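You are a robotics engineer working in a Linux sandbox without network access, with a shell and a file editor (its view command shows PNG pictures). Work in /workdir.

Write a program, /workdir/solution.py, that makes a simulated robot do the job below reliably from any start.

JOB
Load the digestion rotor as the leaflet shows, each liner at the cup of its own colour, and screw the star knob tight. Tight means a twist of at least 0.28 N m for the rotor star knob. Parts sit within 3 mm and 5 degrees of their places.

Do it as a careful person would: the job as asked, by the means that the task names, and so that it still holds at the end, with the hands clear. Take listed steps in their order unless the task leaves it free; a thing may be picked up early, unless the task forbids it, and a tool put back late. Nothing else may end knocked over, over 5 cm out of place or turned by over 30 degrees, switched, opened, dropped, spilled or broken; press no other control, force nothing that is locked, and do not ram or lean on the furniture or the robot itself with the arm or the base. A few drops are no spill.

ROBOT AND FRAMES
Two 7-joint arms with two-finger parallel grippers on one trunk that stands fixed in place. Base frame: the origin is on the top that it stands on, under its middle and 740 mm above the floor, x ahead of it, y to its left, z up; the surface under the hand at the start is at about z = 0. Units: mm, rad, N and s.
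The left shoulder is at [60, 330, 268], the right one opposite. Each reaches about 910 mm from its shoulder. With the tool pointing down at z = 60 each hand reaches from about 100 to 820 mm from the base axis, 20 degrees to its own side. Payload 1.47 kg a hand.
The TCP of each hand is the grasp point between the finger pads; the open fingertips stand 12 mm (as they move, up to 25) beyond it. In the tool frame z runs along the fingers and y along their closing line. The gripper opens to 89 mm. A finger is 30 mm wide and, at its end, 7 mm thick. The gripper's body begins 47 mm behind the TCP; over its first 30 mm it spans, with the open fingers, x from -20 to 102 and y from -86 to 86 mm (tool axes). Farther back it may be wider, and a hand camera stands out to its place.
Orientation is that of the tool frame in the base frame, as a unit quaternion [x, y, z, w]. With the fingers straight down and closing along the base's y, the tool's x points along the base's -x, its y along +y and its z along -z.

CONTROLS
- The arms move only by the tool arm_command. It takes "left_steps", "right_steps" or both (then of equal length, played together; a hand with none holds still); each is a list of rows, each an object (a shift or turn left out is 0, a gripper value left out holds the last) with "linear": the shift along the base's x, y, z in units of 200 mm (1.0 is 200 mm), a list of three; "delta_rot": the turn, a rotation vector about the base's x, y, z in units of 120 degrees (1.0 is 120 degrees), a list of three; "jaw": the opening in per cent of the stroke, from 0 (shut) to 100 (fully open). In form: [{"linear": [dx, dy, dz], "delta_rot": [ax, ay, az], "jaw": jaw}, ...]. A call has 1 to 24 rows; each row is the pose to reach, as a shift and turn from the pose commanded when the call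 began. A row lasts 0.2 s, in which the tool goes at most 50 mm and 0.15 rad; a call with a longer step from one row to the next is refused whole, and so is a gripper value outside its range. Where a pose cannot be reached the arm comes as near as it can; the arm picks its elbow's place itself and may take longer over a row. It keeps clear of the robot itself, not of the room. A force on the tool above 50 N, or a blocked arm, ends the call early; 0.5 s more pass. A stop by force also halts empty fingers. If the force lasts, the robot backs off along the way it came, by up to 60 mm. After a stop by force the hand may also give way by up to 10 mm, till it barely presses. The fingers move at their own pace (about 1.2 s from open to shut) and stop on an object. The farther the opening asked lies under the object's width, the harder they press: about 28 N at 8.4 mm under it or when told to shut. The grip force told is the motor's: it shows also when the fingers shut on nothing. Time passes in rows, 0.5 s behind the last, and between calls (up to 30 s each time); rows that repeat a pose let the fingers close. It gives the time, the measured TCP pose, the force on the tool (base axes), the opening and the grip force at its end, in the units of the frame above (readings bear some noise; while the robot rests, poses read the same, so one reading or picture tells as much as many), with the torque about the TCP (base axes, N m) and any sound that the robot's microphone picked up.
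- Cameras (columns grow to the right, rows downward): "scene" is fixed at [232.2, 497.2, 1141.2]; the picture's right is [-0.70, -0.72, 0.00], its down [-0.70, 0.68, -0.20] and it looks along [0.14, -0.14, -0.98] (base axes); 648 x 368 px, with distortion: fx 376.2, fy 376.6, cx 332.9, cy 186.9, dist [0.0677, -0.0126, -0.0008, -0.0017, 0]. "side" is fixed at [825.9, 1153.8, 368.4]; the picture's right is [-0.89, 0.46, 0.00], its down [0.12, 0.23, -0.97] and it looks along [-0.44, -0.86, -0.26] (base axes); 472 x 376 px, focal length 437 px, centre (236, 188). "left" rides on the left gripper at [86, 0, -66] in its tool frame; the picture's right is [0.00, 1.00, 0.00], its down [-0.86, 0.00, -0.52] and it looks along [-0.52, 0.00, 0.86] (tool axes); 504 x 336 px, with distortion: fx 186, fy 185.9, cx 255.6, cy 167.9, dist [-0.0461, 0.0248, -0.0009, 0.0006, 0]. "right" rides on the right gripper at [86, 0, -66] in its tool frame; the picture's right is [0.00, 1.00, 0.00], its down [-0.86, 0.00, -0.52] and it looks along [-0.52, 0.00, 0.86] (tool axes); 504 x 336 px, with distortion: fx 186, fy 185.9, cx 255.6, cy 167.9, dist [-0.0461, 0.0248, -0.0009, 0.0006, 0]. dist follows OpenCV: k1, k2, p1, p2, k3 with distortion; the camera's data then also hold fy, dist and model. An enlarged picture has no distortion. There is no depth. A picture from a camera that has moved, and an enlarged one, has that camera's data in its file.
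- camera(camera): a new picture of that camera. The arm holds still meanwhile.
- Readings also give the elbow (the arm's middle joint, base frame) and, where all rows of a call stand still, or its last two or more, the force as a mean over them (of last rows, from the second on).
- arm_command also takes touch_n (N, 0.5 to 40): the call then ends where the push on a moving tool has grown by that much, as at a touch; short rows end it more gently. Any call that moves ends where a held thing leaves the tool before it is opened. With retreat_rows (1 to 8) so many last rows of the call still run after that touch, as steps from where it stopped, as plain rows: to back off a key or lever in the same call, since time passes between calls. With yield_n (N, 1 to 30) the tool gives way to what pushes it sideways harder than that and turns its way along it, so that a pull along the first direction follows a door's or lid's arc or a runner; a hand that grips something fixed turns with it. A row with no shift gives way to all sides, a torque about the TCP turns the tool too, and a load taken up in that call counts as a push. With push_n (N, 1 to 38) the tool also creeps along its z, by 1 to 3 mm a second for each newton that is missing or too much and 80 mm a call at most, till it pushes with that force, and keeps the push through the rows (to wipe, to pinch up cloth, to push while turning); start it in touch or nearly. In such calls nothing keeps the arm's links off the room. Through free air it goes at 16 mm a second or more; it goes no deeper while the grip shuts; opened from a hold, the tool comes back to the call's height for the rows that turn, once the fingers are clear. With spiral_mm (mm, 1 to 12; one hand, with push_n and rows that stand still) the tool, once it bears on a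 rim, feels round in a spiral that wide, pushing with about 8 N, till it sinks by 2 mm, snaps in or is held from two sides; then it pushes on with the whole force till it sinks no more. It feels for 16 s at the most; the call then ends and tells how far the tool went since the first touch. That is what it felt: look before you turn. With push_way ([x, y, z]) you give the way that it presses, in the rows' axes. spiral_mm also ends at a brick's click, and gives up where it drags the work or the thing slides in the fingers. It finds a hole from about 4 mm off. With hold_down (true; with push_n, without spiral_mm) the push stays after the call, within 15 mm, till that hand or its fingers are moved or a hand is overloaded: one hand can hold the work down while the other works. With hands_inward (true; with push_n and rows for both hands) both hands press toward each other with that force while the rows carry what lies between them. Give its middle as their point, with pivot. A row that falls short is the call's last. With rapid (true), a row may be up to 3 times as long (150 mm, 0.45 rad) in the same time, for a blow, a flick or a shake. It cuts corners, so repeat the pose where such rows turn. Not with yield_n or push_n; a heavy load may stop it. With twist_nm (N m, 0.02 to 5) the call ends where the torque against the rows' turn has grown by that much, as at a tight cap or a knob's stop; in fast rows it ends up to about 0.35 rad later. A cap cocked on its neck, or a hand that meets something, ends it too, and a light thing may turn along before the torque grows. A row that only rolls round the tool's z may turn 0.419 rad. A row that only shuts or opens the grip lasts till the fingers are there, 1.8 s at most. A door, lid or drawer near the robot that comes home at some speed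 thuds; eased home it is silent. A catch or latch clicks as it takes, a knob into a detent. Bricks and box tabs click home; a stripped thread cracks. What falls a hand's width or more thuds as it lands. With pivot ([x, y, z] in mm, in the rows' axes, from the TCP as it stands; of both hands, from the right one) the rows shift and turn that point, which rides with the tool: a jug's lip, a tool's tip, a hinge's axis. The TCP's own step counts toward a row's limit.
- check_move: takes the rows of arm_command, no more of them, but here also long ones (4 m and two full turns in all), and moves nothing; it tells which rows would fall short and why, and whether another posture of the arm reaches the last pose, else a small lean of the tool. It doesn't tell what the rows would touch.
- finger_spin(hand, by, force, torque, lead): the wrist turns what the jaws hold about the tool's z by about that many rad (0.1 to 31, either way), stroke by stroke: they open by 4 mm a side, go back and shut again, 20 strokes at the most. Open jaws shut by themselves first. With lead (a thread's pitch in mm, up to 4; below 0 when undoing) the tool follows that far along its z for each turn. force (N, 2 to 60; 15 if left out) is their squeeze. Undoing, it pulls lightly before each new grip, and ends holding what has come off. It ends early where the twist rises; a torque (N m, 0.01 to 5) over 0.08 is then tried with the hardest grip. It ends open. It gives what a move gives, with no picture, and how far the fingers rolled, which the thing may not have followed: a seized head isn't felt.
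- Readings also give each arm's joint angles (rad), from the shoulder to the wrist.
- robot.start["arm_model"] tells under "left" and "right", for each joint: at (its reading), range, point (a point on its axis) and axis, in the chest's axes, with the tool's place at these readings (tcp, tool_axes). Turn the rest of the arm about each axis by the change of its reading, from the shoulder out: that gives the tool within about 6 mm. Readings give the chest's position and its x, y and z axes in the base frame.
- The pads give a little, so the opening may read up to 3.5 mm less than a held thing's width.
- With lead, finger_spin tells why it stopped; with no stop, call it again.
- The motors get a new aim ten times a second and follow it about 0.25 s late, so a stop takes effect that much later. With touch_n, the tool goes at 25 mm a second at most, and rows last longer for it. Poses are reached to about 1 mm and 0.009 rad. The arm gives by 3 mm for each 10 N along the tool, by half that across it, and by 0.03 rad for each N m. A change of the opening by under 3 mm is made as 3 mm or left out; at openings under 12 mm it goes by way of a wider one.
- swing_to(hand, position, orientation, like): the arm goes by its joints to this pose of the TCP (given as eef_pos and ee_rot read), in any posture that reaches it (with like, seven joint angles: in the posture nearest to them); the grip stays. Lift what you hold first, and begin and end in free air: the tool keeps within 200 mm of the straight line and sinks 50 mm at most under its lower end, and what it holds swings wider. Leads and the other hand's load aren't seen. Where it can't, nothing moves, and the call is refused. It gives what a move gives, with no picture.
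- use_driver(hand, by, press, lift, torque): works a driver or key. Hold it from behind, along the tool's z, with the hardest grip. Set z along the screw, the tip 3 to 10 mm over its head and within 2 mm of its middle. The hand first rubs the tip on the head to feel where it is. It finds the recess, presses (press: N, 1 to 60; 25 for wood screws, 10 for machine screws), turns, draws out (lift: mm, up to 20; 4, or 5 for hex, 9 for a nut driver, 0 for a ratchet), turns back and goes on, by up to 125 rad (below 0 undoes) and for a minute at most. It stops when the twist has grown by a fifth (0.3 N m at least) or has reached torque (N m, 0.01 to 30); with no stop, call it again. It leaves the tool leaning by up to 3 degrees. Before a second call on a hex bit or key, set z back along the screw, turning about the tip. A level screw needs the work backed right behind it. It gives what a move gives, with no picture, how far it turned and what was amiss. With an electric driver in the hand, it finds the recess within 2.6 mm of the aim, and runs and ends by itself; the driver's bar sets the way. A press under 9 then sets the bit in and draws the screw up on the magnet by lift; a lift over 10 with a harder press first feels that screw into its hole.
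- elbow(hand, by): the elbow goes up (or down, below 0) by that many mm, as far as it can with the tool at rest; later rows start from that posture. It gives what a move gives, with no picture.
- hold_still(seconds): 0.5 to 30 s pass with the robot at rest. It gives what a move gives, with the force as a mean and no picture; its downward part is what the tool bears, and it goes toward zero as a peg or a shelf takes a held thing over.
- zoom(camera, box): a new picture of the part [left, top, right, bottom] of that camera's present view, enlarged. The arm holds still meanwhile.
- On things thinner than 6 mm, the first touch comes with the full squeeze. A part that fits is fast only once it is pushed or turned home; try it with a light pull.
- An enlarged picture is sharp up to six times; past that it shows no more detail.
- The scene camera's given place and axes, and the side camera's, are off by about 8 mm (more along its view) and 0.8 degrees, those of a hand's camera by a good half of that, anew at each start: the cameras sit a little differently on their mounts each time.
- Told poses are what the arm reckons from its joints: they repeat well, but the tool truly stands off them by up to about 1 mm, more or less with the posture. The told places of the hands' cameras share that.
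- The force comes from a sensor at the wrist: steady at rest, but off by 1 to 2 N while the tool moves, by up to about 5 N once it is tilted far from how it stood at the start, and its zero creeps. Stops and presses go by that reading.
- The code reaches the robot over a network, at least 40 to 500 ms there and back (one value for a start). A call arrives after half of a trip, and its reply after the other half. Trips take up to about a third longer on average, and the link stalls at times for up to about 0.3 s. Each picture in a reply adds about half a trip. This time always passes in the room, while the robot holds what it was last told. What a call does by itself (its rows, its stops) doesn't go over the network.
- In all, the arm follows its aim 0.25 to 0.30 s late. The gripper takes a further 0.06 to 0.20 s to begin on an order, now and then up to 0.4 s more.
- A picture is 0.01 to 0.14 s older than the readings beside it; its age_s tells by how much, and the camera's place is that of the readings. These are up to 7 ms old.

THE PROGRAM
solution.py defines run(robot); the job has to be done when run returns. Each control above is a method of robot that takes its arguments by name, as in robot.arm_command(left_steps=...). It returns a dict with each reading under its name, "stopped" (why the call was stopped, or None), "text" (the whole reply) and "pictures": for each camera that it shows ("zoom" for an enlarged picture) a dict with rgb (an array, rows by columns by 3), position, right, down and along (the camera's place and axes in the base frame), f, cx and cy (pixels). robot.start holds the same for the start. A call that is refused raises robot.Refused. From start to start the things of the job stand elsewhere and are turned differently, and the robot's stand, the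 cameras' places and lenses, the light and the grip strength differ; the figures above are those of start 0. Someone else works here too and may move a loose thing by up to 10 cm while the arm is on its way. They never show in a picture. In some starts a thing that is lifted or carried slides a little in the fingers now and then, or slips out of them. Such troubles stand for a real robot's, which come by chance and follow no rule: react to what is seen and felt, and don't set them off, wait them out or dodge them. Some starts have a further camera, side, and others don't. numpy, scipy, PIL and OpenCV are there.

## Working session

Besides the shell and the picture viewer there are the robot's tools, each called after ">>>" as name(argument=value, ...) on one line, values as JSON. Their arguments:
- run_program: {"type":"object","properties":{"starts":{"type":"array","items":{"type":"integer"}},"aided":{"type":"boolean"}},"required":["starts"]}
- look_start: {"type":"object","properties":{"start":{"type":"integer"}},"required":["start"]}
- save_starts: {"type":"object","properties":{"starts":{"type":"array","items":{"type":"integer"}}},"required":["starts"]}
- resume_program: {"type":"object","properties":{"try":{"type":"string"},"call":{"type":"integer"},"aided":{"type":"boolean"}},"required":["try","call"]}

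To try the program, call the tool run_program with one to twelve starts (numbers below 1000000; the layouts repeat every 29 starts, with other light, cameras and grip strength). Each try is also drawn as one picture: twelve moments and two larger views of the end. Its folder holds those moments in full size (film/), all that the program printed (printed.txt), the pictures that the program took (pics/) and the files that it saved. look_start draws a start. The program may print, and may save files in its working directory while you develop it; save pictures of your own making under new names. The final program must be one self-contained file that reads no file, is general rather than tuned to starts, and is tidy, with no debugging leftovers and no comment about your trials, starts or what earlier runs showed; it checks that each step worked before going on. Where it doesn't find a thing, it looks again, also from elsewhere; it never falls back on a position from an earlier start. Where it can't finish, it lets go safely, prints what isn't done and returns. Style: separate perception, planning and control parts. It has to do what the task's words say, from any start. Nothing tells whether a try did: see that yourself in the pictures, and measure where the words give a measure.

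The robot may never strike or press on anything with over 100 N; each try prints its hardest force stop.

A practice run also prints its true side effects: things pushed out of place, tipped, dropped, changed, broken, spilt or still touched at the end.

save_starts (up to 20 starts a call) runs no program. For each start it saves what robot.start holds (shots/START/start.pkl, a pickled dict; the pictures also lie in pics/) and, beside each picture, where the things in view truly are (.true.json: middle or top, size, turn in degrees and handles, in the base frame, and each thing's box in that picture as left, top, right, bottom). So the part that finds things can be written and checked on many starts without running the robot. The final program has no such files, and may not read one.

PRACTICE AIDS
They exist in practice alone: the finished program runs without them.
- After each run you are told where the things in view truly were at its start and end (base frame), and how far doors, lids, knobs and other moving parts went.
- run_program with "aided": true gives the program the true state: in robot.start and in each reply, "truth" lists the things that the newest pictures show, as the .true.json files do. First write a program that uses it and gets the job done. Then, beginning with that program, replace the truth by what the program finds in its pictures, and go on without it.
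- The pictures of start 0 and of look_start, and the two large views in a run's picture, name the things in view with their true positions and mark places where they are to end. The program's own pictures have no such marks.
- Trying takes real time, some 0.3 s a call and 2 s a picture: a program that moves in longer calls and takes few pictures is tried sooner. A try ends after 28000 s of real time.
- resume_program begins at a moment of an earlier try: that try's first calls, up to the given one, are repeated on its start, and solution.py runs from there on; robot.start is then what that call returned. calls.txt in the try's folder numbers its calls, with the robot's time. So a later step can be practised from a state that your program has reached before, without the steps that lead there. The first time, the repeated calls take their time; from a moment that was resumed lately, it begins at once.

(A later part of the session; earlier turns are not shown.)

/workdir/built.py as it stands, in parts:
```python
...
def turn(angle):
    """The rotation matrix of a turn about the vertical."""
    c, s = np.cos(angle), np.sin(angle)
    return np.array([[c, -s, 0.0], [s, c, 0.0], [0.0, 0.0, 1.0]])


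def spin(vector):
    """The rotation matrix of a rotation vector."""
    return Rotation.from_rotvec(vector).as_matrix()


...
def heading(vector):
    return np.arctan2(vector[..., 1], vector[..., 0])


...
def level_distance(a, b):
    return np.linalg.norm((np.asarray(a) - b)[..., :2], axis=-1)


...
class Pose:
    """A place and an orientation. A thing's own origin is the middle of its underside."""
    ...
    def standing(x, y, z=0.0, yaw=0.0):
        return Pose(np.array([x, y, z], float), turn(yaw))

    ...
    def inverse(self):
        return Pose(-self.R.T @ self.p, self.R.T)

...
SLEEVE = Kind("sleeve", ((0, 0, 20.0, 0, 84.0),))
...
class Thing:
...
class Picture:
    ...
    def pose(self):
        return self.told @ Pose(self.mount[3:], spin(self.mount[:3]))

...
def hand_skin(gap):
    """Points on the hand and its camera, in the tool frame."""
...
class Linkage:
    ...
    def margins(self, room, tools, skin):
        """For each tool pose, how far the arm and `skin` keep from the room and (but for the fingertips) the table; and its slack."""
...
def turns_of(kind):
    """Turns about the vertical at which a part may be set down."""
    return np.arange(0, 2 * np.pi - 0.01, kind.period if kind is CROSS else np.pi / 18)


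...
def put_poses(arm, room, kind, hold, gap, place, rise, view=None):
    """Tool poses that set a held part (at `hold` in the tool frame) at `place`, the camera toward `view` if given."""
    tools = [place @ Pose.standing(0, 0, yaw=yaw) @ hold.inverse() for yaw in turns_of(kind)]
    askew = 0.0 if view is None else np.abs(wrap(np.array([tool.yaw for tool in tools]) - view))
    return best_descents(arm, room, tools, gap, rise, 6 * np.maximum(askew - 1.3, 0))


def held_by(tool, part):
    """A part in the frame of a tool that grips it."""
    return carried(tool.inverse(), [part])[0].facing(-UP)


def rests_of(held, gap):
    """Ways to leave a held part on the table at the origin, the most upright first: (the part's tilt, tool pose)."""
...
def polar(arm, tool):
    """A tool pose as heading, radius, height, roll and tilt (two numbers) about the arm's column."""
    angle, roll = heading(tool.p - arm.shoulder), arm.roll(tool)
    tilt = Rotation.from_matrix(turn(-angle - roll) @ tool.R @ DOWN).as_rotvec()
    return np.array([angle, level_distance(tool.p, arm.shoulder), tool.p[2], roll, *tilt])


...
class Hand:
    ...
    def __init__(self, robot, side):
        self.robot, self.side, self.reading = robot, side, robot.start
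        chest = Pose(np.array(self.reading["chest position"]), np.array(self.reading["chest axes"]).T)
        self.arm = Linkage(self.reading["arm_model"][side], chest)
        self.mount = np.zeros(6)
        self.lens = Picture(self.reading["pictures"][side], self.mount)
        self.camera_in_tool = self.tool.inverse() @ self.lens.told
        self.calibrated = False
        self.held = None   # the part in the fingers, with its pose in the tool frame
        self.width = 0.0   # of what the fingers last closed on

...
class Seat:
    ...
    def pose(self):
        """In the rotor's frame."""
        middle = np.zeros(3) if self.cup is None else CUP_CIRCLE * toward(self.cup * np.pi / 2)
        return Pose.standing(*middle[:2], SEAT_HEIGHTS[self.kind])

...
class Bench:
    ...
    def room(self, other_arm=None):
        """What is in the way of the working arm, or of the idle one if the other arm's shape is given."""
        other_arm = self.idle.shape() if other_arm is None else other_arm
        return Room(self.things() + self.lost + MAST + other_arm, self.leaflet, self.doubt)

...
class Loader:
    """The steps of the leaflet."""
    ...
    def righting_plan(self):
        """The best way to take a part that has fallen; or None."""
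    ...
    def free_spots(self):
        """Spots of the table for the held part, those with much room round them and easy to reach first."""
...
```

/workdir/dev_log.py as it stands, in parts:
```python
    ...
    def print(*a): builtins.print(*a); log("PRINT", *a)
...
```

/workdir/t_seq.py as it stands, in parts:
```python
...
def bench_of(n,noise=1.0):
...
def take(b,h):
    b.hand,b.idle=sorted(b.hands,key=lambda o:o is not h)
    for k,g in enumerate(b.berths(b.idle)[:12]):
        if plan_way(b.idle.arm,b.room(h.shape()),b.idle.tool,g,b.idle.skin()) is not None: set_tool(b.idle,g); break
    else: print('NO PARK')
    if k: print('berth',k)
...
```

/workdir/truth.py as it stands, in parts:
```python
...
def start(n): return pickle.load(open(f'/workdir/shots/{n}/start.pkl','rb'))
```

```bash
cd /workdir && grep -n -v -E "pic [0-9]|turned|measure |held |  off|coloured|gripped|sight rotor" runs/021_start11/log.txt | sed -n 22,175p | cut -c1-190
```

```text
26: 35 found liner [81.07 69.23 52.01] 0.00 0.23 None False False
27: 38 found knob [241.32 -70.04  10.41] 0.00 0.93 None True True
28: 39 found liner [ 285.52 -122.07   51.93] 0.00 0.87 red True True
29: 40 found sleeve [446.05 324.85  42.01] 0.00 0.15 None True True
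30: 42     [call 42 elbow] None 
31: 44 found sleeve [483.06 279.22  41.99] 0.00 0.21 None True True
32: 47 found sleeve [481.51 278.79  42.  ] 0.00 0.21 None True True
33: 52 found sleeve [396.15 563.83  41.98] 0.00 0.27 None True True
34: 53 found sleeve [456.63 393.69  41.97] 0.00 0.28 None True True
35: 54 found sleeve [392.85 489.9   41.92] 0.00 0.22 None True True
36: 56     [call 56 elbow] None 
37: 58 found sleeve [388.07 567.4   41.97] 0.00 0.22 None True True
38: 63 found sleeve [469.87 447.45  41.65] 0.00 0.93 None True True
39: 63 parts [[sleeve None [520.00 285.00]] [liner yellow [260.00 62.00]] [sleeve None [396.00 599.00]] [sleeve None [448.00 358.00]] [liner green [303.00 -12.00]] [lid None [470.00 226.00]]
40: 63 choice left 11.01 True
41: 66 pick sleeve None [471.93 444.11   0.  ] moved [ 2.06 -3.34  0.35] 0.87 [  0.27 428.51  66.08  -0.01   0.     0.17  -0.  ]
43: 71 put sleeve at the yellow cup 13.34 [ -0.61 272.02  80.1   -1.92  -0.     0.18   0.  ]
48: 75 PRINT INDUCED DROP of sleeve [284. 175.  72.]
50: 76 lost at [283.57 174.7   71.51] 30.40
54: 80   seated sleeve at the yellow cup [-0.48 -0.5   0.6 ] 0.06
55: 80 choice left 12.05 True
56: 84 gone lid [412.29 411.58   0.  ] 0.60
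57: 84 pick sleeve None [518.06 282.29   0.  ] moved [-1.53  1.71  0.  ] 0.92 [ -0.1  461.53  66.08   0.1    0.     0.17  -0.  ]
59: 89 put sleeve at the red cup 14.38 [ -0.34 297.37  80.54   1.72  -0.     0.17   0.  ]
69: 96     [call 96 arm_command] stopped in row 12 (left hand): the force on the tool changed by as much as was asked; the commanded pose now lies on the row's line, as far along as the tool
70: 96   down True short 0.45 [0.91 0.49 0.45] [ 0.2 -0.1  0.6] 39.60
74: 99   seated sleeve at the red cup [0.58 0.91 0.68] 0.13
75: 99 choice left 13.52 True
76:103 found lid [412.97 410.44  13.87] 0.00 0.87 None True True
77:103 pick sleeve None [448.34 356.59   0.  ] moved [ 1.78 -0.92  0.  ] 0.92 [  0.07 390.28  66.08  -0.07   0.     0.17  -0.  ]
79:108 put sleeve at the green cup 15.62 [ -0.66 352.24  79.19  -0.92   0.     0.17  -0.  ]
80:110 PRINT INDUCED DROP of sleeve [340. 117. 182.]
82:111 lost at [339.58 116.59 182.2 ] 30.40
86:114   seated sleeve at the yellow cup [0.08 0.44 0.34] 0.17
90:115   seated sleeve at the red cup [0.18 1.23 0.29] 0.13
93:118     [call 118 elbow] None 
102:125 PRINT sleeve at the green cup: the part is not in its seat
104:130 fallen? sleeve [365.16 142.21  50.  ] 90.00 0.75
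106:131 found sleeve [365.01 140.64  56.56] 87.07 0.86 None True True
107:131 fallen? sleeve [365.16 142.21  50.  ] 90.00 0.73
108:131 fallen? sleeve [373.16 134.21  20.  ] 90.00 0.64
109:131 fallen? sleeve [373.16 134.21  20.  ] 90.00 0.60
110:131 choice left -5.53 False
111:135 review fallen sleeve [365.51 140.29  56.39] [ 0.5  -0.35 -0.16] 88.42 0.87
113:135 pick sleeve None [333.13 113.57  55.23] moved [ 0.5  -0.35 -0.16] 0.87 [ -0.67 348.32  70.33   1.36  -0.    -0.52  -0.  ]
115:140 set down sleeve [294.03 495.85  -0.  ] 0.00 [  0.6  301.14  84.3   -0.42  -0.     1.07   0.  ]
116:142 PRINT INDUCED DROP of sleeve [379. 420. 163.]
118:143 lost at [378.28 420.83 162.88] 30.00
120:149 fallen? sleeve [364.28 282.83  20.  ] 90.00 0.63
122:150 found sleeve [363.44 287.73  28.98] 80.16 0.49 None True True
123:150 fallen? sleeve [360.28 302.83  50.  ] 90.00 0.62
125:151 found sleeve [362.19 290.95  37.14] 62.49 0.83 None True True
126:151 fallen? sleeve [360.28 306.83  50.  ] 90.00 0.59
127:151 fallen? sleeve [364.28 282.83  20.  ] 90.00 0.57
128:151 choice left 2.43 False
129:155     [call 155 elbow] None 
130:157 review fallen sleeve [361.24 290.97  37.06] [-0.95  0.02 -0.08] 62.66 0.75
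132:157 pick sleeve None [370.23 327.17  17.77] moved [-0.95  0.02 -0.08] 0.75 [ -0.09 305.41  46.79  -1.73   0.     0.     0.  ]
134:162 set down sleeve [294.03 495.85  20.  ] 90.00 [  0.57 319.41  34.1   -0.4   -0.     0.48   0.  ]
137:167     [call 167 arm_command] stopped in row 7 (left hand): the force on the tool changed by as much as was asked; the commanded pose now lies on the row's line, as far along as the too
138:167   down [ 1.29  0.38 -0.5 ] [ 0.4 -0.6  0.8] [-0.07  0.26 -0.4   2.37 -0.06  1.   -0.27]
139:171     [call 171 elbow] None 
140:173 found sleeve [378.93 558.02  42.02] 0.00 0.20 None True True
142:174 fallen? sleeve [337.29 502.27  20.  ] 90.00 0.81
144:175 found sleeve [338.13 503.17  20.  ] 90.00 0.83 None True True
145:175 fallen? sleeve [333.29 494.27  50.  ] 90.00 0.79
146:175 fallen? sleeve [337.29 502.27  20.  ] 90.00 0.79
147:175 fallen? sleeve [333.29 494.27  50.  ] 90.00 0.78
148:175 choice left -24.40 False
149:179 review fallen sleeve [337.86 503.89  20.  ] [-0.27  0.72 -0.  ] 90.00 0.84
151:179 pick sleeve None [379.2  511.31  20.  ] moved [-0.27  0.72 -0.  ] 0.84 [  0.57 316.45  33.5   -0.4    0.     0.26  -0.  ]
153:184 set down sleeve [294.03 495.85  20.  ] 90.00 [  0.59 315.82  33.4   -0.24   0.     0.26  -0.  ]
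156:189     [call 189 arm_command] stopped in row 7 (left hand): the force on the tool changed by as much as was asked; the commanded pose now lies on the row's line, as far along as the too
157:189   down [ 0.44 -0.04  0.02] [ 0.5 -0.4  1.1] [-0.54  0.07 -0.02  2.58 -0.08  0.74 -0.16]
158:193     [call 193 elbow] None 
159:195 found sleeve [378.27 558.54  41.97] 0.00 0.17 None True True
161:196 fallen? sleeve [332.44 513.94  20.  ] 90.00 0.83
163:197 found sleeve [334.8  512.74  20.  ] 90.00 0.81 None True True
164:197 fallen? sleeve [332.44 513.94  20.  ] 90.00 0.83
165:197 fallen? sleeve [332.44 501.94  50.  ] 90.00 0.75
166:197 fallen? sleeve [332.44 501.94  50.  ] 90.00 0.75
167:197 choice left -25.21 False
168:201 review fallen sleeve [334.22 513.5   20.  ] [-0.59  0.76  0.  ] 90.00 0.83
170:201 pick sleeve None [373.71 527.8   20.  ] moved [-0.59  0.76  0.  ] 0.83 [  0.59 331.64  33.5   -0.24  -0.     0.26   0.  ]
172:206 set down sleeve [294.03 495.85  20.  ] 90.00 [  0.69 323.76  34.1    0.53   0.     0.26  -0.  ]
175:211     [call 211 arm_command] stopped in row 8 (left hand): the force on the tool changed by as much as was asked; the commanded pose now lies on the row's line, as far along as the too
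176:211   down [-0.    0.42 -0.85] [ 0.1 -0.1  0.7] [-0.86  0.09  0.11  2.56  0.16  0.74  0.33]
177:215     [call 215 elbow] None 
178:217 found sleeve [360.78 584.05  41.96] 0.00 0.15 None True True
180:218 fallen? sleeve [308.04 538.25  20.  ] 90.00 0.82
182:219 found sleeve [308.05 537.12  20.  ] 90.00 0.85 None True True
183:219 fallen? sleeve [308.04 538.25  20.  ] 90.00 0.80
184:219 fallen? sleeve [300.04 534.25  50.  ] 90.00 0.78
185:219 fallen? sleeve [300.04 534.25  50.  ] 90.00 0.77
186:219 choice left 7.61 False
187:223 review fallen sleeve [308.16 536.49  19.55] [ 0.11 -0.63 -0.45] 89.50 0.83
189:223 pick sleeve None [322.6  575.92  19.19] moved [ 0.11 -0.63 -0.45] 0.83 [  0.68 314.53  34.67   0.54  -0.     0.52  -0.  ]
191:228 set down sleeve [294.03 495.85  20.  ] 90.00 [  0.57 315.88  34.86  -0.41  -0.     0.52   0.  ]
194:233     [call 233 arm_command] stopped in row 8 (left hand): the force on the tool changed by as much as was asked; the commanded pose now lies on the row's line, as far along as the too
195:233   down [ 1.   -0.28 -0.17] [ 0.9 -0.9  0.8] [-0.49  0.25  0.01  2.35 -0.17  1.04 -0.17]
196:237     [call 237 elbow] None 
197:239 found sleeve [378.45 559.25  41.97] 0.00 0.20 None True True
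199:240 fallen? sleeve [341.02 493.76  20.  ] 90.00 0.79
201:241 found sleeve [340.74 495.4   20.  ] 90.00 0.83 None True True
202:241 fallen? sleeve [341.02 493.76  20.  ] 90.00 0.76
203:241 fallen? sleeve [333.02 485.76  50.  ] 90.00 0.76
204:241 fallen? sleeve [333.02 485.76  50.  ] 90.00 0.74
205:241 choice left -24.33 False
206:245 review fallen sleeve [340.19 495.13  20.  ] [-0.55 -0.27  0.  ] 90.00 0.82
208:245 pick sleeve None [381.53 502.51  20.  ] moved [-0.55 -0.27  0.  ] 0.82 [  0.53 326.85  33.5   -0.35   0.     0.26  -0.  ]
210:250 set down sleeve [294.03 495.85  20.  ] 90.00 [  0.69 323.59  33.8    0.53  -0.     0.26   0.  ]
213:255     [call 255 arm_command] stopped in row 7 (left hand): the force on the tool changed by as much as was asked; the commanded pose now lies on the row's line, as far along as the too
214:255   down [ 0.36  0.3  -0.43] [0.  0.  0.9] [-0.84  0.08  0.09  2.56  0.16  0.73  0.34]
215:259     [call 259 elbow] None 
217:261 fallen? sleeve [312.46 534.11  20.  ] 90.00 0.84
219:262 found sleeve [312.01 536.08  20.  ] 90.00 0.85 None True True
220:262 fallen? sleeve [312.46 534.11  20.  ] 90.00 0.83
221:262 fallen? sleeve [304.46 534.11  50.  ] 90.00 0.78
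222:262 fallen? sleeve [304.46 534.11  50.  ] 90.00 0.78
223:262 choice left -1.32 False
224:266 review fallen sleeve [312.38 535.98  20.  ] [ 0.37 -0.11 -0.  ] 90.00 0.76
226:266 pick sleeve None [326.64 575.48  20.  ] moved [ 0.37 -0.11 -0.  ] 0.76 [  0.67 317.59  40.99   0.55   0.     0.52  -0.  ]
228:271 PRINT INDUCED DROP of sleeve [298. 496. 142.]
230:272 lost at [298.13 495.6  141.58] 29.70
231:277 found sleeve [361.12 584.44  42.02] 0.00 0.18 None True True
233:278 fallen? sleeve [376.13 517.6   20.  ] 90.00 0.79
235:279 found sleeve [373.86 517.92  19.79] 88.68 0.86 None True True
236:279 fallen? sleeve [376.13 517.6   20.  ] 90.00 0.79
237:279 fallen? sleeve [360.13 517.6   50.  ] 90.00 0.62
238:279 fallen? sleeve [360.13 517.6   50.  ] 90.00 0.61
239:279 choice left -26.41 False
240:283 review fallen sleeve [374.61 517.99  20.  ] [0.74 0.07 0.21] 90.00 0.87
242:283 pick sleeve None [385.49 558.55  20.  ] moved [0.74 0.07 0.21] 0.87 [  0.54 366.59  36.16   0.77   0.     0.     0.  ]
244:288 set down sleeve [294.03 495.85  20.  ] 90.00 [  0.63 245.76  35.9   -0.1    0.    -0.    -0.  ]
247:293     [call 293 arm_command] stopped in row 7 (left hand): the force on the tool changed by as much as was asked; the commanded pose now lies on the row's line, as far along as the too
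248:293   down [ 0.64  0.09 -0.63] [ 0.1 -0.3  0.9] [-0.53 -0.32 -0.14  3.04 -0.1   0.41 -0.04]
249:297     [call 297 elbow] None 
250:299 found sleeve [377.76 559.88  41.99] 0.00 0.20 None True True
252:300 fallen? sleeve [256.65 473.95  20.  ] 90.00 0.79
254:301 found sleeve [258.1  475.71  20.  ] 90.00 0.87 None True True
255:301 fallen? sleeve [256.65 473.95  20.  ] 90.00 0.77
256:301 fallen? sleeve [260.65 465.95  50.  ] 90.00 0.71
257:301 fallen? sleeve [260.65 465.95  50.  ] 90.00 0.70
258:301 choice left 11.35 False
259:305 review fallen sleeve [258.22 476.71  20.  ] [ 0.12  1.   -0.  ] 90.00 0.77
261:305 pick sleeve None [221.87 455.67  20.  ] moved [ 0.12  1.   -0.  ] 0.77 [  0.64 250.91  34.99  -0.11   0.     0.52   0.  ]
263:310 set down sleeve [294.03 495.85  20.  ] 90.00 [  0.54 325.35  35.6   -0.53  -0.     0.52   0.  ]
266:315     [call 315 arm_command] stopped in row 7 (left hand): the force on the tool changed by as much as was asked; the commanded pose now lies on the row's line, as far along as the too
267:315   down [0.43 0.62 0.1 ] [ 0.9 -0.5  0.9] [-0.7   0.27  0.29  2.33 -0.31  1.07 -0.18]
268:320 found sleeve [378.52 559.73  42.  ] 0.00 0.20 None True True
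270:321 fallen? sleeve [336.38 494.82  20.  ] 90.00 0.84
272:322 found sleeve [336.27 493.83  20.  ] 90.00 0.91 None True True
273:322 fallen? sleeve [336.38 494.82  20.  ] 90.00 0.82
274:322 fallen? sleeve [332.38 482.82  50.  ] 90.00 0.72
```

```bash
cd /workdir && cat > t_dbg.py <<'EOF'
from t_seq import *
b=bench_of(11); take(b,b.hands[0]); L=Loader(b)
print(np.round(start(11)['arm_model']['left']['range'],2).tolist())
b.loose=[p for p in b.loose if p.kind is not SLEEVE or p.pose.p[1]>590]
part=Thing(SLEEVE,Pose(np.array([322.6,575.92,20.]),turn(heading(np.array([308.16-322.6,536.5-575.9,0])))@spin([0,np.pi/2,0])))
b.loose.append(part); plan=L.righting_plan(); b.loose.remove(part); h=b.hand
print(plan.worth,polar(h.arm,plan.tool)); h.held=held_by(plan.tool,part); h.width=40
print(h.held.pose.p,h.held.pose.R)
for tilt,rest in rests_of(h.held,49):
    print(tilt,rest.p,rest.R[:,2])
    for spot in L.free_spots():
        tools=[Pose.standing(*spot[:2],yaw=y)@rest for y in turns_of(SLEEVE)]
        m,s=h.arm.margins(b.room(),tools,hand_skin(49))
        print(spot.round(),'r %.0f'%level_distance(spot,h.arm.shoulder),(s>0).sum(),(m>1).sum(),((s>0)&(m>1)).sum(),len(put_poses(h.arm,b.room(),SLEEVE,rest.inverse(),49,Pose.standing(*spot[:2]),122)), s.max().round())
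    break
EOF
python3 t_dbg.py; grep -n -v -E "pic [0-9]|turned|measure |held |  off|coloured|gripped|sight rotor|elbow|asked|True True$" runs/021_start18/log.txt | sed -n 8,140p | cut -c1-170
```

```text
[[-3.05, 3.05], [-2.02, 2.06], [-3.05, 3.05], [-0.05, 3.16], [-3.05, 3.05], [-1.66, 3.11], [-3.05, 3.05]]
6.7061343718823565 [  0.68 314.57  40.99   0.54   0.     0.52  -0.  ]
[-17.46   0.    34.32] [[-0.5   0.    0.87]
 [ 0.    1.   -0.  ]
 [-0.87 -0.   -0.5 ]]
0.0 [20.99 -0.   32.28] [-0.87 -0.   -0.5 ]
[296. 496.   0.] r 289 0 30 0 0 -92.0
[163.  17.   0.] r 329 0 3 0 0 -81.0
[304. 401.   0.] r 254 0 32 0 0 -101.0
[552. 343.   0.] r 492 0 26 0 0 -32.0
[497. 362.   0.] r 438 0 30 0 0 -49.0
[441. 318.   0.] r 381 0 25 0 0 -66.0
[517. 530.   0.] r 499 0 24 0 0 -30.0
[406. 505.   0.] r 388 0 24 0 0 -65.0
[357. 337.   0.] r 297 0 27 0 0 -90.0
[173.  71.   0.] r 282 0 11 0 0 -93.0
[131. 231.   0.] r 122 0 6 0 0 -130.0
[520. 281.   0.] r 463 0 23 0 0 -42.0
[474. 442.   0.] r 429 0 29 0 0 -52.0
[228. 284.   0.] r 175 0 12 0 0 -119.0
[524. 435.   0.] r 476 0 28 0 0 -37.0
45: 56 choice left 11.72 True
46: 60 pick sleeve None [485.58 625.89   0.  ] moved [-0.14 -0.04  0.37] 0.93 [  0.61 519.29  66.08  -0.08   0.     0.17  -0.  ]
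48: 65 PRINT INDUCED DROP of sleeve [486. 625. 123.]
50: 66 lost at [485.71 625.33 122.41] 30.40
52: 71 fallen? sleeve [503.71 551.33  20.  ] 90.00 0.81
55: 72 fallen? sleeve [503.71 551.33  20.  ] 90.00 0.79
56: 72 fallen? sleeve [503.71 551.33  50.  ] 90.00 0.77
57: 72 fallen? sleeve [503.71 547.33  50.  ] 90.00 0.70
58: 72 choice left 9.48 False
59: 77 review fallen sleeve [504.4  552.26  20.  ] [-0.4   0.46 -0.  ] 90.00 0.81
61: 77 pick sleeve None [515.19 511.67  20.  ] moved [-0.4   0.46 -0.  ] 0.81 [  0.47 497.7   34.99   1.36   0.     0.52  -0.  ]
63: 80 PRINT sleeve at the blue cup: the fingers met something on the way down
64: 84 review fallen sleeve [500.01 556.2   20.  ] [-4.39  3.94  0.  ] 90.00 0.08
66: 84 gone sleeve [515.19 511.67  20.  ] 0.08
70: 89 fallen? sleeve [573.19 553.67  20.  ] 90.00 0.69
73: 90 fallen? sleeve [573.19 553.67  20.  ] 90.00 0.66
74: 90 fallen? sleeve [557.19 553.67  50.  ] 90.00 0.65
75: 90 fallen? sleeve [561.19 553.67  50.  ] 90.00 0.62
76: 90 choice left 12.53 False
77: 95 review fallen sleeve [573.5 550.7  20. ] [  4.64   1.2  -13.4 ] 90.00 0.87
79: 95 pick sleeve None [536.55 570.67  20.  ] moved [  4.64   1.2  -13.4 ] 0.87 [  0.4  561.51  34.99  -0.9   -0.     0.52   0.  ]
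81:100 set down sleeve [485.72 625.93  20.  ] 90.00 [  0.55 552.42  35.5   -0.72   0.     0.52  -0.  ]
85:105   down [ 0.8   0.11 -0.53] [ 0.4 -0.7  0.2] [-0.34  0.88 -0.14  1.31 -0.18  1.4  -0.54]
87:110 fallen? sleeve [528.52 619.82  20.  ] 90.00 0.84
90:111 fallen? sleeve [528.52 619.82  20.  ] 90.00 0.82
91:111 fallen? sleeve [524.52 611.82  50.  ] 90.00 0.81
92:111 fallen? sleeve [524.52 611.82  50.  ] 90.00 0.77
93:111 choice left 10.45 False
94:115 review fallen sleeve [528.13 619.17  20.  ] [ 0.23  0.23 -0.  ] 90.00 0.89
96:115 pick sleeve None [569.53 612.1   20.  ] moved [ 0.23  0.23 -0.  ] 0.89 [  0.55 553.36  34.99  -0.72  -0.     0.52   0.  ]
98:120 set down sleeve [485.72 625.93  20.  ] 90.00 [  0.67 551.68  34.6    0.73   0.     0.53  -0.  ]
102:125   down [ 0.98  0.25 -0.57] [ 0.4 -0.4 -0.2] [-0.59  0.86 -0.28  1.35  0.48  1.42  0.39]
105:131 fallen? sleeve [489.   668.18  20.  ] 90.00 0.82
108:132 fallen? sleeve [489.   668.18  20.  ] 90.00 0.79
109:132 fallen? sleeve [485.   668.18  50.  ] 90.00 0.70
110:132 fallen? sleeve [485.   668.18  50.  ] 90.00 0.68
111:132 choice left -24.45 False
112:136 review fallen sleeve [491.32 668.38  20.  ] [0.79 0.09 0.  ] 90.00 0.86
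114:136 pick sleeve None [484.41 626.95  20.  ] moved [0.79 0.09 0.  ] 0.86 [  0.66 546.95  33.5    0.74  -0.    -0.26  -0.  ]
116:141 set down sleeve [485.72 625.93  20.  ] 90.00 [  0.54 495.23  33.7    1.04   0.    -0.26  -0.  ]
120:146   down [ 0.44 -0.6  -0.41] [ 0.6 -0.9  0.1] [-0.12  0.38 -0.36  2.25 -0.22  0.43  1.31]
123:152 fallen? sleeve [480.39 583.26  20.  ] 90.00 0.73
126:153 fallen? sleeve [472.39 591.26  50.  ] 90.00 0.72
127:153 fallen? sleeve [476.39 587.26  20.  ] 90.00 0.70
128:153 fallen? sleeve [472.39 591.26  50.  ] 90.00 0.70
129:153 choice left 10.02 False
130:157 review fallen sleeve [479.19 582.58  20.  ] [ 0.21  0.05 -0.  ] 90.00 0.90
132:157 pick sleeve None [479.65 624.57  20.  ] moved [ 0.21  0.05 -0.  ] 0.90 [  0.55 491.58  34.99   1.01  -0.     0.52   0.  ]
134:162 set down sleeve [485.72 625.93  20.  ] 90.00 [  0.67 551.81  35.2    0.73  -0.     0.52   0.  ]
138:167   down [ 0.65  0.73 -0.45] [ 0.  -0.4  0.1] [-0.58  0.9  -0.31  1.3   0.52  1.47  0.37]
141:173 fallen? sleeve [492.44 668.65  20.  ] 90.00 0.81
144:174 fallen? sleeve [492.44 668.65  20.  ] 90.00 0.77
145:174 fallen? sleeve [484.44 668.65  50.  ] 90.00 0.68
146:174 fallen? sleeve [488.44 668.65  50.  ] 90.00 0.66
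147:174 choice left 10.42 False
148:178 review fallen sleeve [494.24 668.68  20.  ] [ 0.22 -0.2  -0.  ] 90.00 0.88
150:178 pick sleeve None [486.97 627.31  20.  ] moved [ 0.22 -0.2  -0.  ] 0.88 [  0.67 553.77  34.99   0.73  -0.     0.52  -0.  ]
152:183 set down sleeve [485.72 625.93  20.  ] 90.00 [  0.54 546.31  35.2   -0.89   0.     0.53  -0.  ]
156:188   down [ 0.46  0.07 -0.45] [-0.2 -0.9  0.7] [-0.28  0.81 -0.16  1.44 -0.24  1.29 -0.65]
158:193 fallen? sleeve [524.22 604.1   50.  ] 90.00 0.72
161:194 fallen? sleeve [524.22 604.1   50.  ] 90.00 0.69
162:194 fallen? sleeve [524.22 608.1   20.  ] 90.00 0.69
163:194 fallen? sleeve [524.22 608.1   20.  ] 90.00 0.66
164:194 choice left 10.18 False
165:198 review fallen sleeve [525.76 611.43  20.  ] [-0.01  0.42 -0.  ] 90.00 0.90
167:198 pick sleeve None [565.16 596.89  20.  ] moved [-0.01  0.42 -0.  ] 0.90 [  0.54 546.77  34.99  -0.89  -0.     0.52   0.  ]
169:203 set down sleeve [485.72 625.93  20.  ] 90.00 [  0.68 546.4   35.1    0.89  -0.     0.52  -0.  ]
173:208   down [ 0.62  0.7  -0.43] [-0.1 -0.9  0.6] [-0.59  0.84 -0.33  1.41  0.58  1.4   0.46]
176:214 fallen? sleeve [488.35 668.64  20.  ] 90.00 0.71
179:215 fallen? sleeve [488.35 668.64  20.  ] 90.00 0.66
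180:215 fallen? sleeve [480.35 668.64  50.  ] 90.00 0.65
181:215 fallen? sleeve [480.35 664.64  50.  ] 90.00 0.65
182:215 choice left 10.19 False
183:219 review fallen sleeve [484.45 669.01  20.  ] [ 0.26  0.12 -0.  ] 90.00 0.90
185:219 pick sleeve None [484.49 627.01  20.  ] moved [ 0.26  0.12 -0.  ] 0.90 [  0.68 545.79  34.99   0.89  -0.     0.52  -0.  ]
187:224 set down sleeve [485.72 625.93  20.  ] 90.00 [  0.66 557.22  35.1    0.57  -0.     0.52   0.  ]
191:229   down [ 0.94  0.85 -0.84] [-0.4 -0.5  0.7] [-0.59  0.95 -0.27  1.19  0.43  1.53  0.3 ]
194:235 fallen? sleeve [500.92 664.68  20.  ] 90.00 0.86
197:236 fallen? sleeve [500.92 664.68  20.  ] 90.00 0.85
198:236 fallen? sleeve [492.92 664.68  50.  ] 90.00 0.75
199:236 fallen? sleeve [492.92 664.68  50.  ] 90.00 0.75
200:236 choice left 10.14 False
201:240 review fallen sleeve [499.88 666.54  20.  ] [0.69 0.24 0.  ] 90.00 0.86
203:240 pick sleeve None [514.04 706.08  20.  ] moved [0.69 0.24 0.  ] 0.86 [  0.66 557.34  34.99   0.57  -0.     0.52   0.  ]
205:245 set down sleeve [485.72 625.93  20.  ] 90.00 [  0.56 556.75  34.8   -0.56  -0.     0.53  -0.  ]
209:250   down [ 0.29  0.18 -0.71] [-0.2 -0.2  0.2] [-0.37  0.94 -0.15  1.2  -0.12  1.48 -0.45]
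211:255 fallen? sleeve [528.  628.3  20. ] 90.00 0.83
214:256 fallen? sleeve [528.  624.3  20. ] 90.00 0.82
215:256 fallen? sleeve [524.  620.3  50. ] 90.00 0.78
216:256 fallen? sleeve [524.  620.3  50. ] 90.00 0.77
217:256 choice left 10.03 False
218:260 review fallen sleeve [528.24 626.54  20.  ] [ 0.38  0.43 -0.  ] 90.00 0.90
220:260 pick sleeve None [486.24 626.76  20.  ] moved [ 0.38  0.43 -0.  ] 0.90 [  0.56 557.74  34.99  -0.57   0.     0.52  -0.  ]
222:265 set down sleeve [485.72 625.93  20.  ] 90.00 [  0.53 539.74  34.9   -1.05  -0.     0.52   0.  ]
226:270   down [ 1.16  0.29 -0.57] [-0.4 -0.9  0.2] [-0.29  0.74 -0.11  1.57 -0.36  1.19 -0.71]
228:275 fallen? sleeve [524.88 604.28  20.  ] 90.00 0.71
231:276 fallen? sleeve [524.88 600.28  20.  ] 90.00 0.66
232:276 fallen? sleeve [520.88 596.28  50.  ] 90.00 0.59
233:276 fallen? sleeve [520.88 596.28  50.  ] 90.00 0.57
234:276 choice left 9.93 False
235:280 review fallen sleeve [523.21 604.94  20.  ] [0.17 0.26 0.  ] 90.00 0.88
237:280 pick sleeve None [559.56 583.9   20.  ] moved [0.17 0.26 0.  ] 0.88 [  0.53 540.68  34.99  -1.05  -0.     0.52   0.  ]
239:285 set down sleeve [485.72 625.93  20.  ] 90.00 [  0.68 539.29  35.7    1.07  -0.     0.53  -0.  ]
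243:290   down [ 0.32  0.9  -0.75] [-0.3 -0.7 -0.2] [-0.59  0.76 -0.33  1.56  0.65  1.3   0.55]
246:296 fallen? sleeve [480.19 668.9   20.  ] 90.00 0.76
249:297 fallen? sleeve [480.19 668.9   20.  ] 90.00 0.75
250:297 fallen? sleeve [472.19 668.9   50.  ] 90.00 0.70
251:297 fallen? sleeve [472.19 668.9   50.  ] 90.00 0.69
252:297 PRINT sleeve at the blue cup: no grip was found that can seat the part
253:300 review fallen sleeve [478.41 668.84  20.  ] [-0.04  0.07  0.  ] 90.00 0.84
255:300 choice left 4.62 False
256:304 review fallen sleeve [478.74 669.46  20.  ] [ 0.33  0.62 -0.  ] 90.00 0.86
258:304 pick sleeve None [486.24 628.13  20.  ] moved [ 0.33  0.62 -0.  ] 0.86 [  0.63 524.26  34.99   1.12   0.    -0.52   0.  ]
260:309 set down sleeve [485.72 625.93   0.  ] 0.00 [  0.63 524.98  74.54   1.1   -0.01   1.06   0.01]
264:314   down [ 0.   -0.46  1.16] [ 0.2 -0.8  0.2] [-0.79  0.9  -0.21  1.32  0.79  1.74  0.55]
265:316 choice left 11.72 True
266:319 pick sleeve None [484.58 630.11   0.  ] moved [-1.35  4.46  0.  ] 0.95 [  0.62 520.89  66.08   0.09   0.     0.17  -0.  ]
268:324 put sleeve at the blue cup 13.82 [ -0.4  341.89  79.98   2.12   0.     0.17  -0.  ]
280:332   down True short 0.66 [0.27 0.14 0.66] [ 0.  -0.6  0.6] 39.50
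284:335   seated sleeve at the blue cup [-0.6   2.   -0.01] 1.23
285:335 choice left 13.65 True
286:338 pick sleeve None [561.3  229.82   0.  ] moved [0.81 1.73 0.  ] 0.93 [ -0.2  512.25  66.08  -0.06   0.     0.17  -0.  ]
288:343 put sleeve at the yellow cup 15.43 [ -0.64 413.79  79.14  -0.69  -0.     0.18   0.  ]
299:350   down True short 0.63 [ 0.65 -1.26  0.63] [ 0.1 -0.6  0.3] 39.90
303:353   seated sleeve at the yellow cup [ 0.47 -1.41  0.99] 0.09
304:353 choice left 11.29 True
305:356 pick sleeve None [223.44 283.98   0.  ] moved [-0.47  1.36  0.17] 0.94 [ -0.28 170.71  66.08  -0.51   0.     0.17  -0.  ]
307:361 put sleeve at the green cup 15.77 [ -0.45 419.34  79.86  -0.02  -0.     0.18   0.  ]
318:368   down True short -0.26 [ 0.43 -0.12 -0.26] [ 0.5 -1.5  0.2] 38.80
322:371   seated sleeve at the green cup [ 1.09  0.01 -0.02] 0.08
323:371 choice left 14.26 True
324:374 pick liner red [271.31 -82.27   0.  ] moved [-0.96  0.17 -0.02] 0.80 [ -1.1  463.35  86.38   0.05   0.    -0.     0.  ]
326:379 put liner at the red cup 14.26 [ -0.64 332.08 125.32  -1.83   0.    -0.     0.  ]
```

```bash
cd /workdir && sed -n 59,64p runs/021_start18/log.txt | cut -c1-250; sed -n '77,82p' runs/021_start18/calls.txt | cut -c1-300; grep -n -v -E "pic [0-9]|turned|measure |held |  off|coloured|sight rotor|elbow|asked|fallen\?|choice" runs/021_start18/log.txt | awk -F: '$1>330' | cut -d: -f2- | cut -c1-150 | head -150
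```

```text
 77 review fallen sleeve [504.4  552.26  20.  ] [-0.4   0.46 -0.  ] 90.00 0.81
 77    pic 8
 77 pick sleeve None [515.19 511.67  20.  ] moved [-0.4   0.46 -0.  ] 0.81 [  0.47 497.7   34.99   1.36   0.     0.52  -0.  ]
 80     [call 80 arm_command] stopped in row 6 (left hand): the force on the tool changed by as much as was asked; the commanded pose now lies on the row's line, as far along as the tool got 
 80 PRINT sleeve at the blue cup: the fingers met something on the way down
 84 review fallen sleeve [500.01 556.2   20.  ] [-4.39  3.94  0.  ] 90.00 0.08
77 150.0 s zoom
78 152.1 s check_move
79 153.5 s arm_command
80 158.4 s arm_command
81 160.0 s arm_command
82 162.3 s arm_command
386   down False short -0.04 [ 0.13  0.3  25.33] [ 0.2 -0.9 -1.1] 31.50
389   seated liner at the red cup [0.16 0.41 0.91] 0.06
393 pick liner blue [165.32  67.19   0.  ] moved [-0.35  0.94  0.  ] 0.74 [ -1.19 283.22  86.38  -0.12   0.    -0.     0.  ]
397 gripped 31.50 25.2 [ 0.2 -0.8  0.2]
398 PRINT INDUCED DROP of liner [165.  67. 121.]
399 lost at [164.98  67.45 121.5 ] 22.00
402 found liner [165.25  65.43  52.03] 0.00 0.90 blue True True
406 pick liner blue [164.68  66.24   0.  ] moved [-0.56  0.81 -0.03] 0.71 [ -1.19 283.87  86.38   0.15  -0.    -0.    -0.  ]
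410 gripped 31.50 24.9 [ 0.1 -1.2  0.2]
411 put liner at the blue cup 14.59 [ -0.41 341.64 125.39   1.6    0.    -0.     0.  ]
418   down False short 0.04 [ 0.47  0.52 25.1 ] [ 0.1 -1.  -1.2] 31.50
421   seated liner at the blue cup [-0.32  0.09  0.47] 0.20
424 pick liner yellow [234.13 200.4    0.  ] moved [-0.52 -1.81  0.  ] 0.75 [ -0.64 217.13  86.38   0.12   0.     0.    -0.  ]
428 gripped 31.10 24.6 [-0.1 -0.7  0. ]
429 put liner at the yellow cup 16.62 [ -0.64 412.55 125.13  -0.25   0.     0.    -0.  ]
430 PRINT INDUCED DROP of liner [392.  83. 182.]
431 lost at [391.    83.87 181.9 ] 21.70
434   seated liner at the red cup [0.94 0.8  0.66] 0.11
435   seated liner at the blue cup [0.01 0.32 0.41] 0.27
436   seated liner at the yellow cup [ 3.94 -6.47 -0.31] 0.35
442 gripped 21.70 0.1 [ 0.  -0.8 -0.4]
442 PRINT liner at the yellow cup: the fingers did not close on the part
450   seated liner at the yellow cup [10.38 -3.71 -0.23] 0.77
456 gripped 21.70 0.0 [-0.2 -0.4 -0.3]
456 PRINT liner at the yellow cup: the fingers did not close on the part
468 PRINT liner at the yellow cup: the part is not in its seat
474 found liner [217.17 191.75  16.  ] 90.00 0.51 None True True
475 found liner [217.65 191.59  16.  ] 90.00 0.52 None True True
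476 found liner [236.34 176.77  38.71] 61.74 0.31 None False True
477 found liner [419.89 121.29 159.85] 151.45 0.44 yellow True True
478 found liner [364.98  87.95 105.24] 15.64 0.47 yellow False True
479 found liner [454.47 230.98  52.87] 149.25 0.69 None True True
480 found liner [363.    82.58 117.75] 10.35 0.54 yellow False True
483 found liner [307.88  -9.31  52.  ] 0.00 0.18 None False True
484 found liner [458.96 195.44  51.95] 0.00 0.41 None False True
486 found liner [218.05 191.48  16.  ] 90.00 0.82 yellow True True
490 review fallen liner [217.72 191.88  16.  ] [-0.33  0.4  -0.  ] 90.00 0.78
490 pick liner yellow [265.66 171.74  16.  ] moved [-0.33  0.4  -0.  ] 0.78 [ -0.8  170.3   36.19   0.4    0.     0.26  -0.  ]
494 gripped 31.10 24.7 [-0.1 -0.5 -0.1]
495 set down liner [210.44 106.29  16.  ] 90.00 [ -0.64 227.06  37.3   -1.28   0.     0.26  -0.  ]
500   down [0.07 0.49 0.61] [ 0.1 -1.   0.1] [ 0.94 -0.31 -0.2   2.99 -0.52  0.63 -0.71]
507 found liner [225.41 157.07  16.  ] 90.00 0.81 yellow True True
512 review fallen liner [225.57 157.06  16.  ] [ 0.16 -0.01  0.  ] 90.00 0.86
512 pick liner yellow [207.96 108.13  16.  ] moved [ 0.16 -0.01  0.  ] 0.86 [ -0.74 231.81  31.62  -1.18   0.    -0.52  -0.  ]
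516 gripped 31.80 25.9 [ 0.1 -0.6  0.1]
517 set down liner [485.72 625.93   0.  ] 0.00 [  0.58 525.22  70.21  -1.1    0.     1.04  -0.  ]
523   down [ 0.22 -0.35  0.87] [-0.4 -0.7  0.3] [-0.43  1.    0.27  1.19 -0.85  1.86 -0.56]
528 pick liner yellow [486.69 624.58   0.  ] moved [ 0.72 -1.    0.  ] 0.77 [  0.6  518.44  86.38  -0.08   0.     0.     0.  ]
532 gripped 31.10 23.7 [-0.4 -0.5  0.1]
533 put liner at the yellow cup 16.61 [ -0.64 411.66 125.21  -0.26   0.    -0.01   0.  ]
541   down False short -0.10 [-0.13  0.07 25.55] [ 0.  -0.6 -0.7] 31.10
544   seated liner at the yellow cup [ 0.67 -1.96  1.41] 0.48
547 pick liner green [268.1   -7.72   0.  ] moved [-0.94  1.28  0.  ] 0.79 [ -1.02 396.77  86.38  -0.03   0.     0.     0.  ]
551 gripped 31.10 25.0 [ 0.  -0.1  0.1]
552 put liner at the green cup 16.89 [ -0.45 419.15 125.26   0.08   0.    -0.     0.  ]
559   down False short -0.37 [ 0.33 -0.24 24.75] [ 0.3  0.  -0.7] 31.10
562   seated liner at the green cup [ 0.12 -0.5   0.67] 0.18
565 pick lid None [355.56 366.65   0.  ] moved [ 0.25 -1.32  0.  ] 0.88 [  0.12 297.81  39.98  -0.12   0.     0.    -0.  ]
569 gripped 17.80 26.2 [ 0.2  0.  -0.1]
570 put lid at the red cup 15.04 [ -0.64 332.42 150.15  -1.31   0.    -0.01   0.  ]
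577   down True short -1.38 [ 0.29 -0.12 -1.38] [0.2 0.2 0.4] 17.80
580   seated lid at the red cup [ 0.33  0.51 -0.33] 0.19
583 pick lid None [471.98 259.53   0.  ] moved [-0.63 -0.41  0.  ] 0.85 [ -0.17 417.98  39.98  -0.09   0.     0.     0.  ]
587 gripped 17.80 25.6 [ 0.  -0.1  0.4]
588 put lid at the blue cup 15.26 [ -0.41 341.31 149.72   1.16  -0.01  -0.    -0.  ]
589 PRINT INDUCED DROP of lid [411. 215. 160.]
590 lost at [412.03 214.9  159.  ] 7.30
597 found lid [438.14 193.94  29.56] 0.30 0.89 None True True
598   seated lid at the red cup [ 0.24  0.23 -0.34] 0.19
602 review fallen lid [438.28 192.82  27.61] [ 0.14 -1.12 -1.96] 0.05 0.83
602 PRINT lid at the blue cup: the way down to the part is not free
605 review fallen lid [438.27 192.79  27.5 ] [-0.01 -0.03 -0.1 ] 0.11 0.82
609 pick lid None [ 205.57 -136.17    0.  ] moved [-0.33  0.23  0.  ] 0.90 [ -1.27 488.47  39.98  -0.04   0.     0.    -0.  ]
613 gripped 17.80 22.3 [ 0.1 -0.3  0.5]
614 put lid at the blue cup 15.26 [ -0.41 341.69 149.82   1.16  -0.     0.     0.  ]
615 lost at [307.58 -79.25 182.7 ] 8.80
621 found lid [ 328.8 -147.1   14. ] 180.00 0.80 None True True
627 review fallen lid [ 329.03 -147.96   14.  ] [ 0.23 -0.86  0.  ] 180.00 0.83
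627 PRINT lid at the blue cup: the way down to the part is not free
630 review fallen lid [ 329.02 -147.96   14.  ] [-0.01 -0.    0.  ] 180.00 0.85
634 review fallen lid [ 329.02 -148.64   14.  ] [ 0.   -0.68  0.  ] 180.00 0.77
634 pick lid None [ 329.02 -148.64   28.  ] moved [ 0.   -0.68  0.  ] 0.77 [ -1.07 550.2   32.83  -1.33  -0.     0.52   0.  ]
638 gripped 35.70 23.8 [-0.2 -0.1  0.6]
639 set down lid [485.72 625.93  22.61] 108.00 [  0.61 517.39  28.88  -1.31   0.    -0.73   0.  ]
645   down [-0.05  0.82 -1.14] [-0.3 -0.2  0.4] [-0.69  0.54 -0.17  2.02  1.09  0.94 -2.38]
651 found lid [498.1  616.08  16.22] 134.29 0.56 None True True
652 found lid [498.38 616.27  16.52] 140.31 0.47 None True True
655 found lid [500.19 619.81  14.01] 0.00 0.21 None False True
657 found lid [506.13 615.58  47.76] 155.37 0.48 None True True
658 found lid [497.78 617.75  15.22] 123.37 0.44 None True True
662 found lid [497.8  618.43  15.34] 124.41 0.69 None True True
666 review fallen lid [498.06 617.12  15.41] [ 0.26 -1.31  0.08] 125.09 0.55
666 pick lid None [489.87 625.12  23.46] moved [ 0.26 -1.31  0.08] 0.55 [  0.58 524.05  32.76  -1.35   0.     0.52  -0.  ]
670 gripped 35.30 26.9 [ 0.  -0.5  0. ]
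671 set down lid [587.24 299.06  13.68] 48.00 [ -0.07 526.57  28.42   1.29   0.    -0.83   0.  ]
677   down [-0.03  0.08 -1.6 ] [-0.2 -0.5  0.6] [ 0.43  0.58 -0.1   2.   -1.05  0.9   2.37]
682 review fallen lid [439.03 193.54  29.09] [0.75 0.75 1.59] 0.10 0.88
683 found lid [597.89 320.31  14.01] 0.00 0.37 None True True
685 found lid [596.83 336.06  51.73] 20.59 0.60 None True True
686 found lid [601.15 331.66  18.3 ] 28.87 0.52 None True True
687 found lid [518.31 409.86  16.27] 159.38 0.36 None True True
688 found lid [466.14 383.88  16.08] 162.28 0.34 None True True
691 found lid [603.97 339.91  14.01] 0.00 0.39 None True True
693 found lid [609.09 349.85  18.68] 36.15 0.62 None True True
697 review fallen lid [612.01 356.3   18.43] [ 2.92  6.45 -0.25] 52.61 0.82
697 pick lid None [607.58 346.09   9.93] moved [ 2.92  6.45 -0.25] 0.82 [  0.05 552.17  30.19   1.12   0.     0.26  -0.  ]
701 gripped 35.30 27.6 [ 0.1 -0.4  0.2]
702 set down lid [ 206.21 -135.96    8.23] 0.00 [ -1.25 486.4   29.16  -1.37  -0.01  -0.66  -0.  ]
708   down [-0.13 -0.02 -4.17] [ 0.  -0.3 -0.3] [ 0.44  0.56  0.52  2.11  0.8   0.86 -2.34]
716 review fallen lid [438.36 192.58  27.73] [-0.67 -0.96 -1.37] 0.13 0.83
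716 PRINT lid at the blue cup: the way down to the part is not free
719 review fallen lid [438.02 192.43  27.32] [-0.34 -0.14 -0.41] 0.10 0.82
723 review fallen lid [438.32 192.51  27.53] [0.3  0.07 0.21] 0.14 0.82
723 PRINT lid at the blue cup: the way down to the part is not free
726 review fallen lid [438.33 192.49  27.58] [ 0.01 -0.02  0.05] 0.03 0.81
730 review fallen lid [437.96 192.51  27.48] [-0.37  0.02 -0.1 ] 0.09 0.81
730 pick lid None [437.93 192.51  13.48] moved [-0.37  0.02 -0.1 ] 0.81 [ -0.33 401.89  44.81   1.61   0.     0.79  -0.  ]
734 gripped 35.70 24.1 [ 1.1  1.2 -0.1]
735 set down lid [215.06  73.33   4.89] 0.00 [ -1.03 307.5   36.61  -0.02   0.     0.78  -0.  ]
742   down [ 0.16 -0.46 -3.48] [ 0.5 -0.7  1.3] [ 0.34  0.5   0.72  2.19 -0.3   1.3   0.26]
747 gone lid [ 206.15 -135.94    0.  ] 0.03
747 PRINT lid at the blue cup: the part is no longer where it was
752 found lid [ 161.05 -183.81   13.99] 0.00 0.27 None False True
754 found lid [ 150.77 -186.     15.28] 123.95 0.56 None True True
755 found lid [ 162.16 -179.8    17.85] 23.80 0.25 None True True
756 found lid [ -17.96 -105.98   15.04] 121.93 0.04 None True True
757 found lid [97.59 19.27 16.33] 136.13 0.03 None False True
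760 found lid [ 164.7  -184.91   14.  ] 0.00 0.18 None True True
762 found lid [ 151.17 -186.57   15.1 ] 122.38 0.58 None True True
763 found lid [ 161.4  -190.02   18.48] 31.64 0.24 None False True
764 found lid [216.09  71.53  14.  ] 0.00 0.92 None True False
765 found lid [  10.92 -286.09   15.72] 128.07 0.12 None True True
769 found lid [ 150.76 -186.36   16.17] 133.53 0.66 None True True
780 calibration right [-2.74  1.27  1.87] [-2.69 -1.09  4.48] 0.16 [0.87 0.87 0.86 0.86]
785 review fallen lid [ 150.71 -186.4    15.44] [-0.05 -0.04 -0.73] 125.36 0.64
785 pick lid None [ 142.88 -194.72   23.55] moved [-0.05 -0.04 -0.73] 0.64 [  1.01 171.29  32.8   -0.19   0.     0.52  -0.  ]
789 gripped 35.30 22.4 [-0.2 -0.9  0.2]
790 set down lid [516.79 244.59  13.35] 36.00 [  0.91 730.97  26.5   -1.26   0.    -1.04   0.  ]
796   down [ 0.18 -0.19 -0.38] [-0.1 -0.6  0.5] [ 1.23  1.22 -0.22  0.9  -0.71  1.1   1.88]
801 found lid [504.02 249.47  13.98] 0.00 0.92 None True True
810 pick lid None [216.04  71.53   0.  ] moved [-0.06  1.44  0.  ] 0.90 [ -1.03 302.    39.98   0.     0.     0.     0.  ]
814 gripped 17.50 21.9 [ 0.7 -0.7  0.2]
815 put lid at the blue cup 14.98 [ -0.41 341.63 150.     1.34   0.    -0.     0.  ]
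822   down True short -0.71 [ 0.78 -0.05 -0.71] [ 0.6 -0.7 -0.1] 17.50
825   seated lid at the blue cup [ 0.48 -0.09  0.17] 0.03
828 pick lid None [503.92 250.48   0.  ] moved [-0.1   1.01  0.02] 0.86 [ -0.18 451.    39.98  -0.08  -0.    -0.    -0.  ]
832 gripped 17.80 25.4 [ 1.2 -0.3  0. ]
833 put lid at the yellow cup 17.00 [ -0.64 412.1  149.67   0.     0.    -0.     0.  ]
840   down True short -1.67 [-0.09 -0.08 -1.67] [ 0.6 -0.1 -0.1] 17.80
843   seated lid at the yellow cup [ 0.7  -0.99  0.12] 0.15
```

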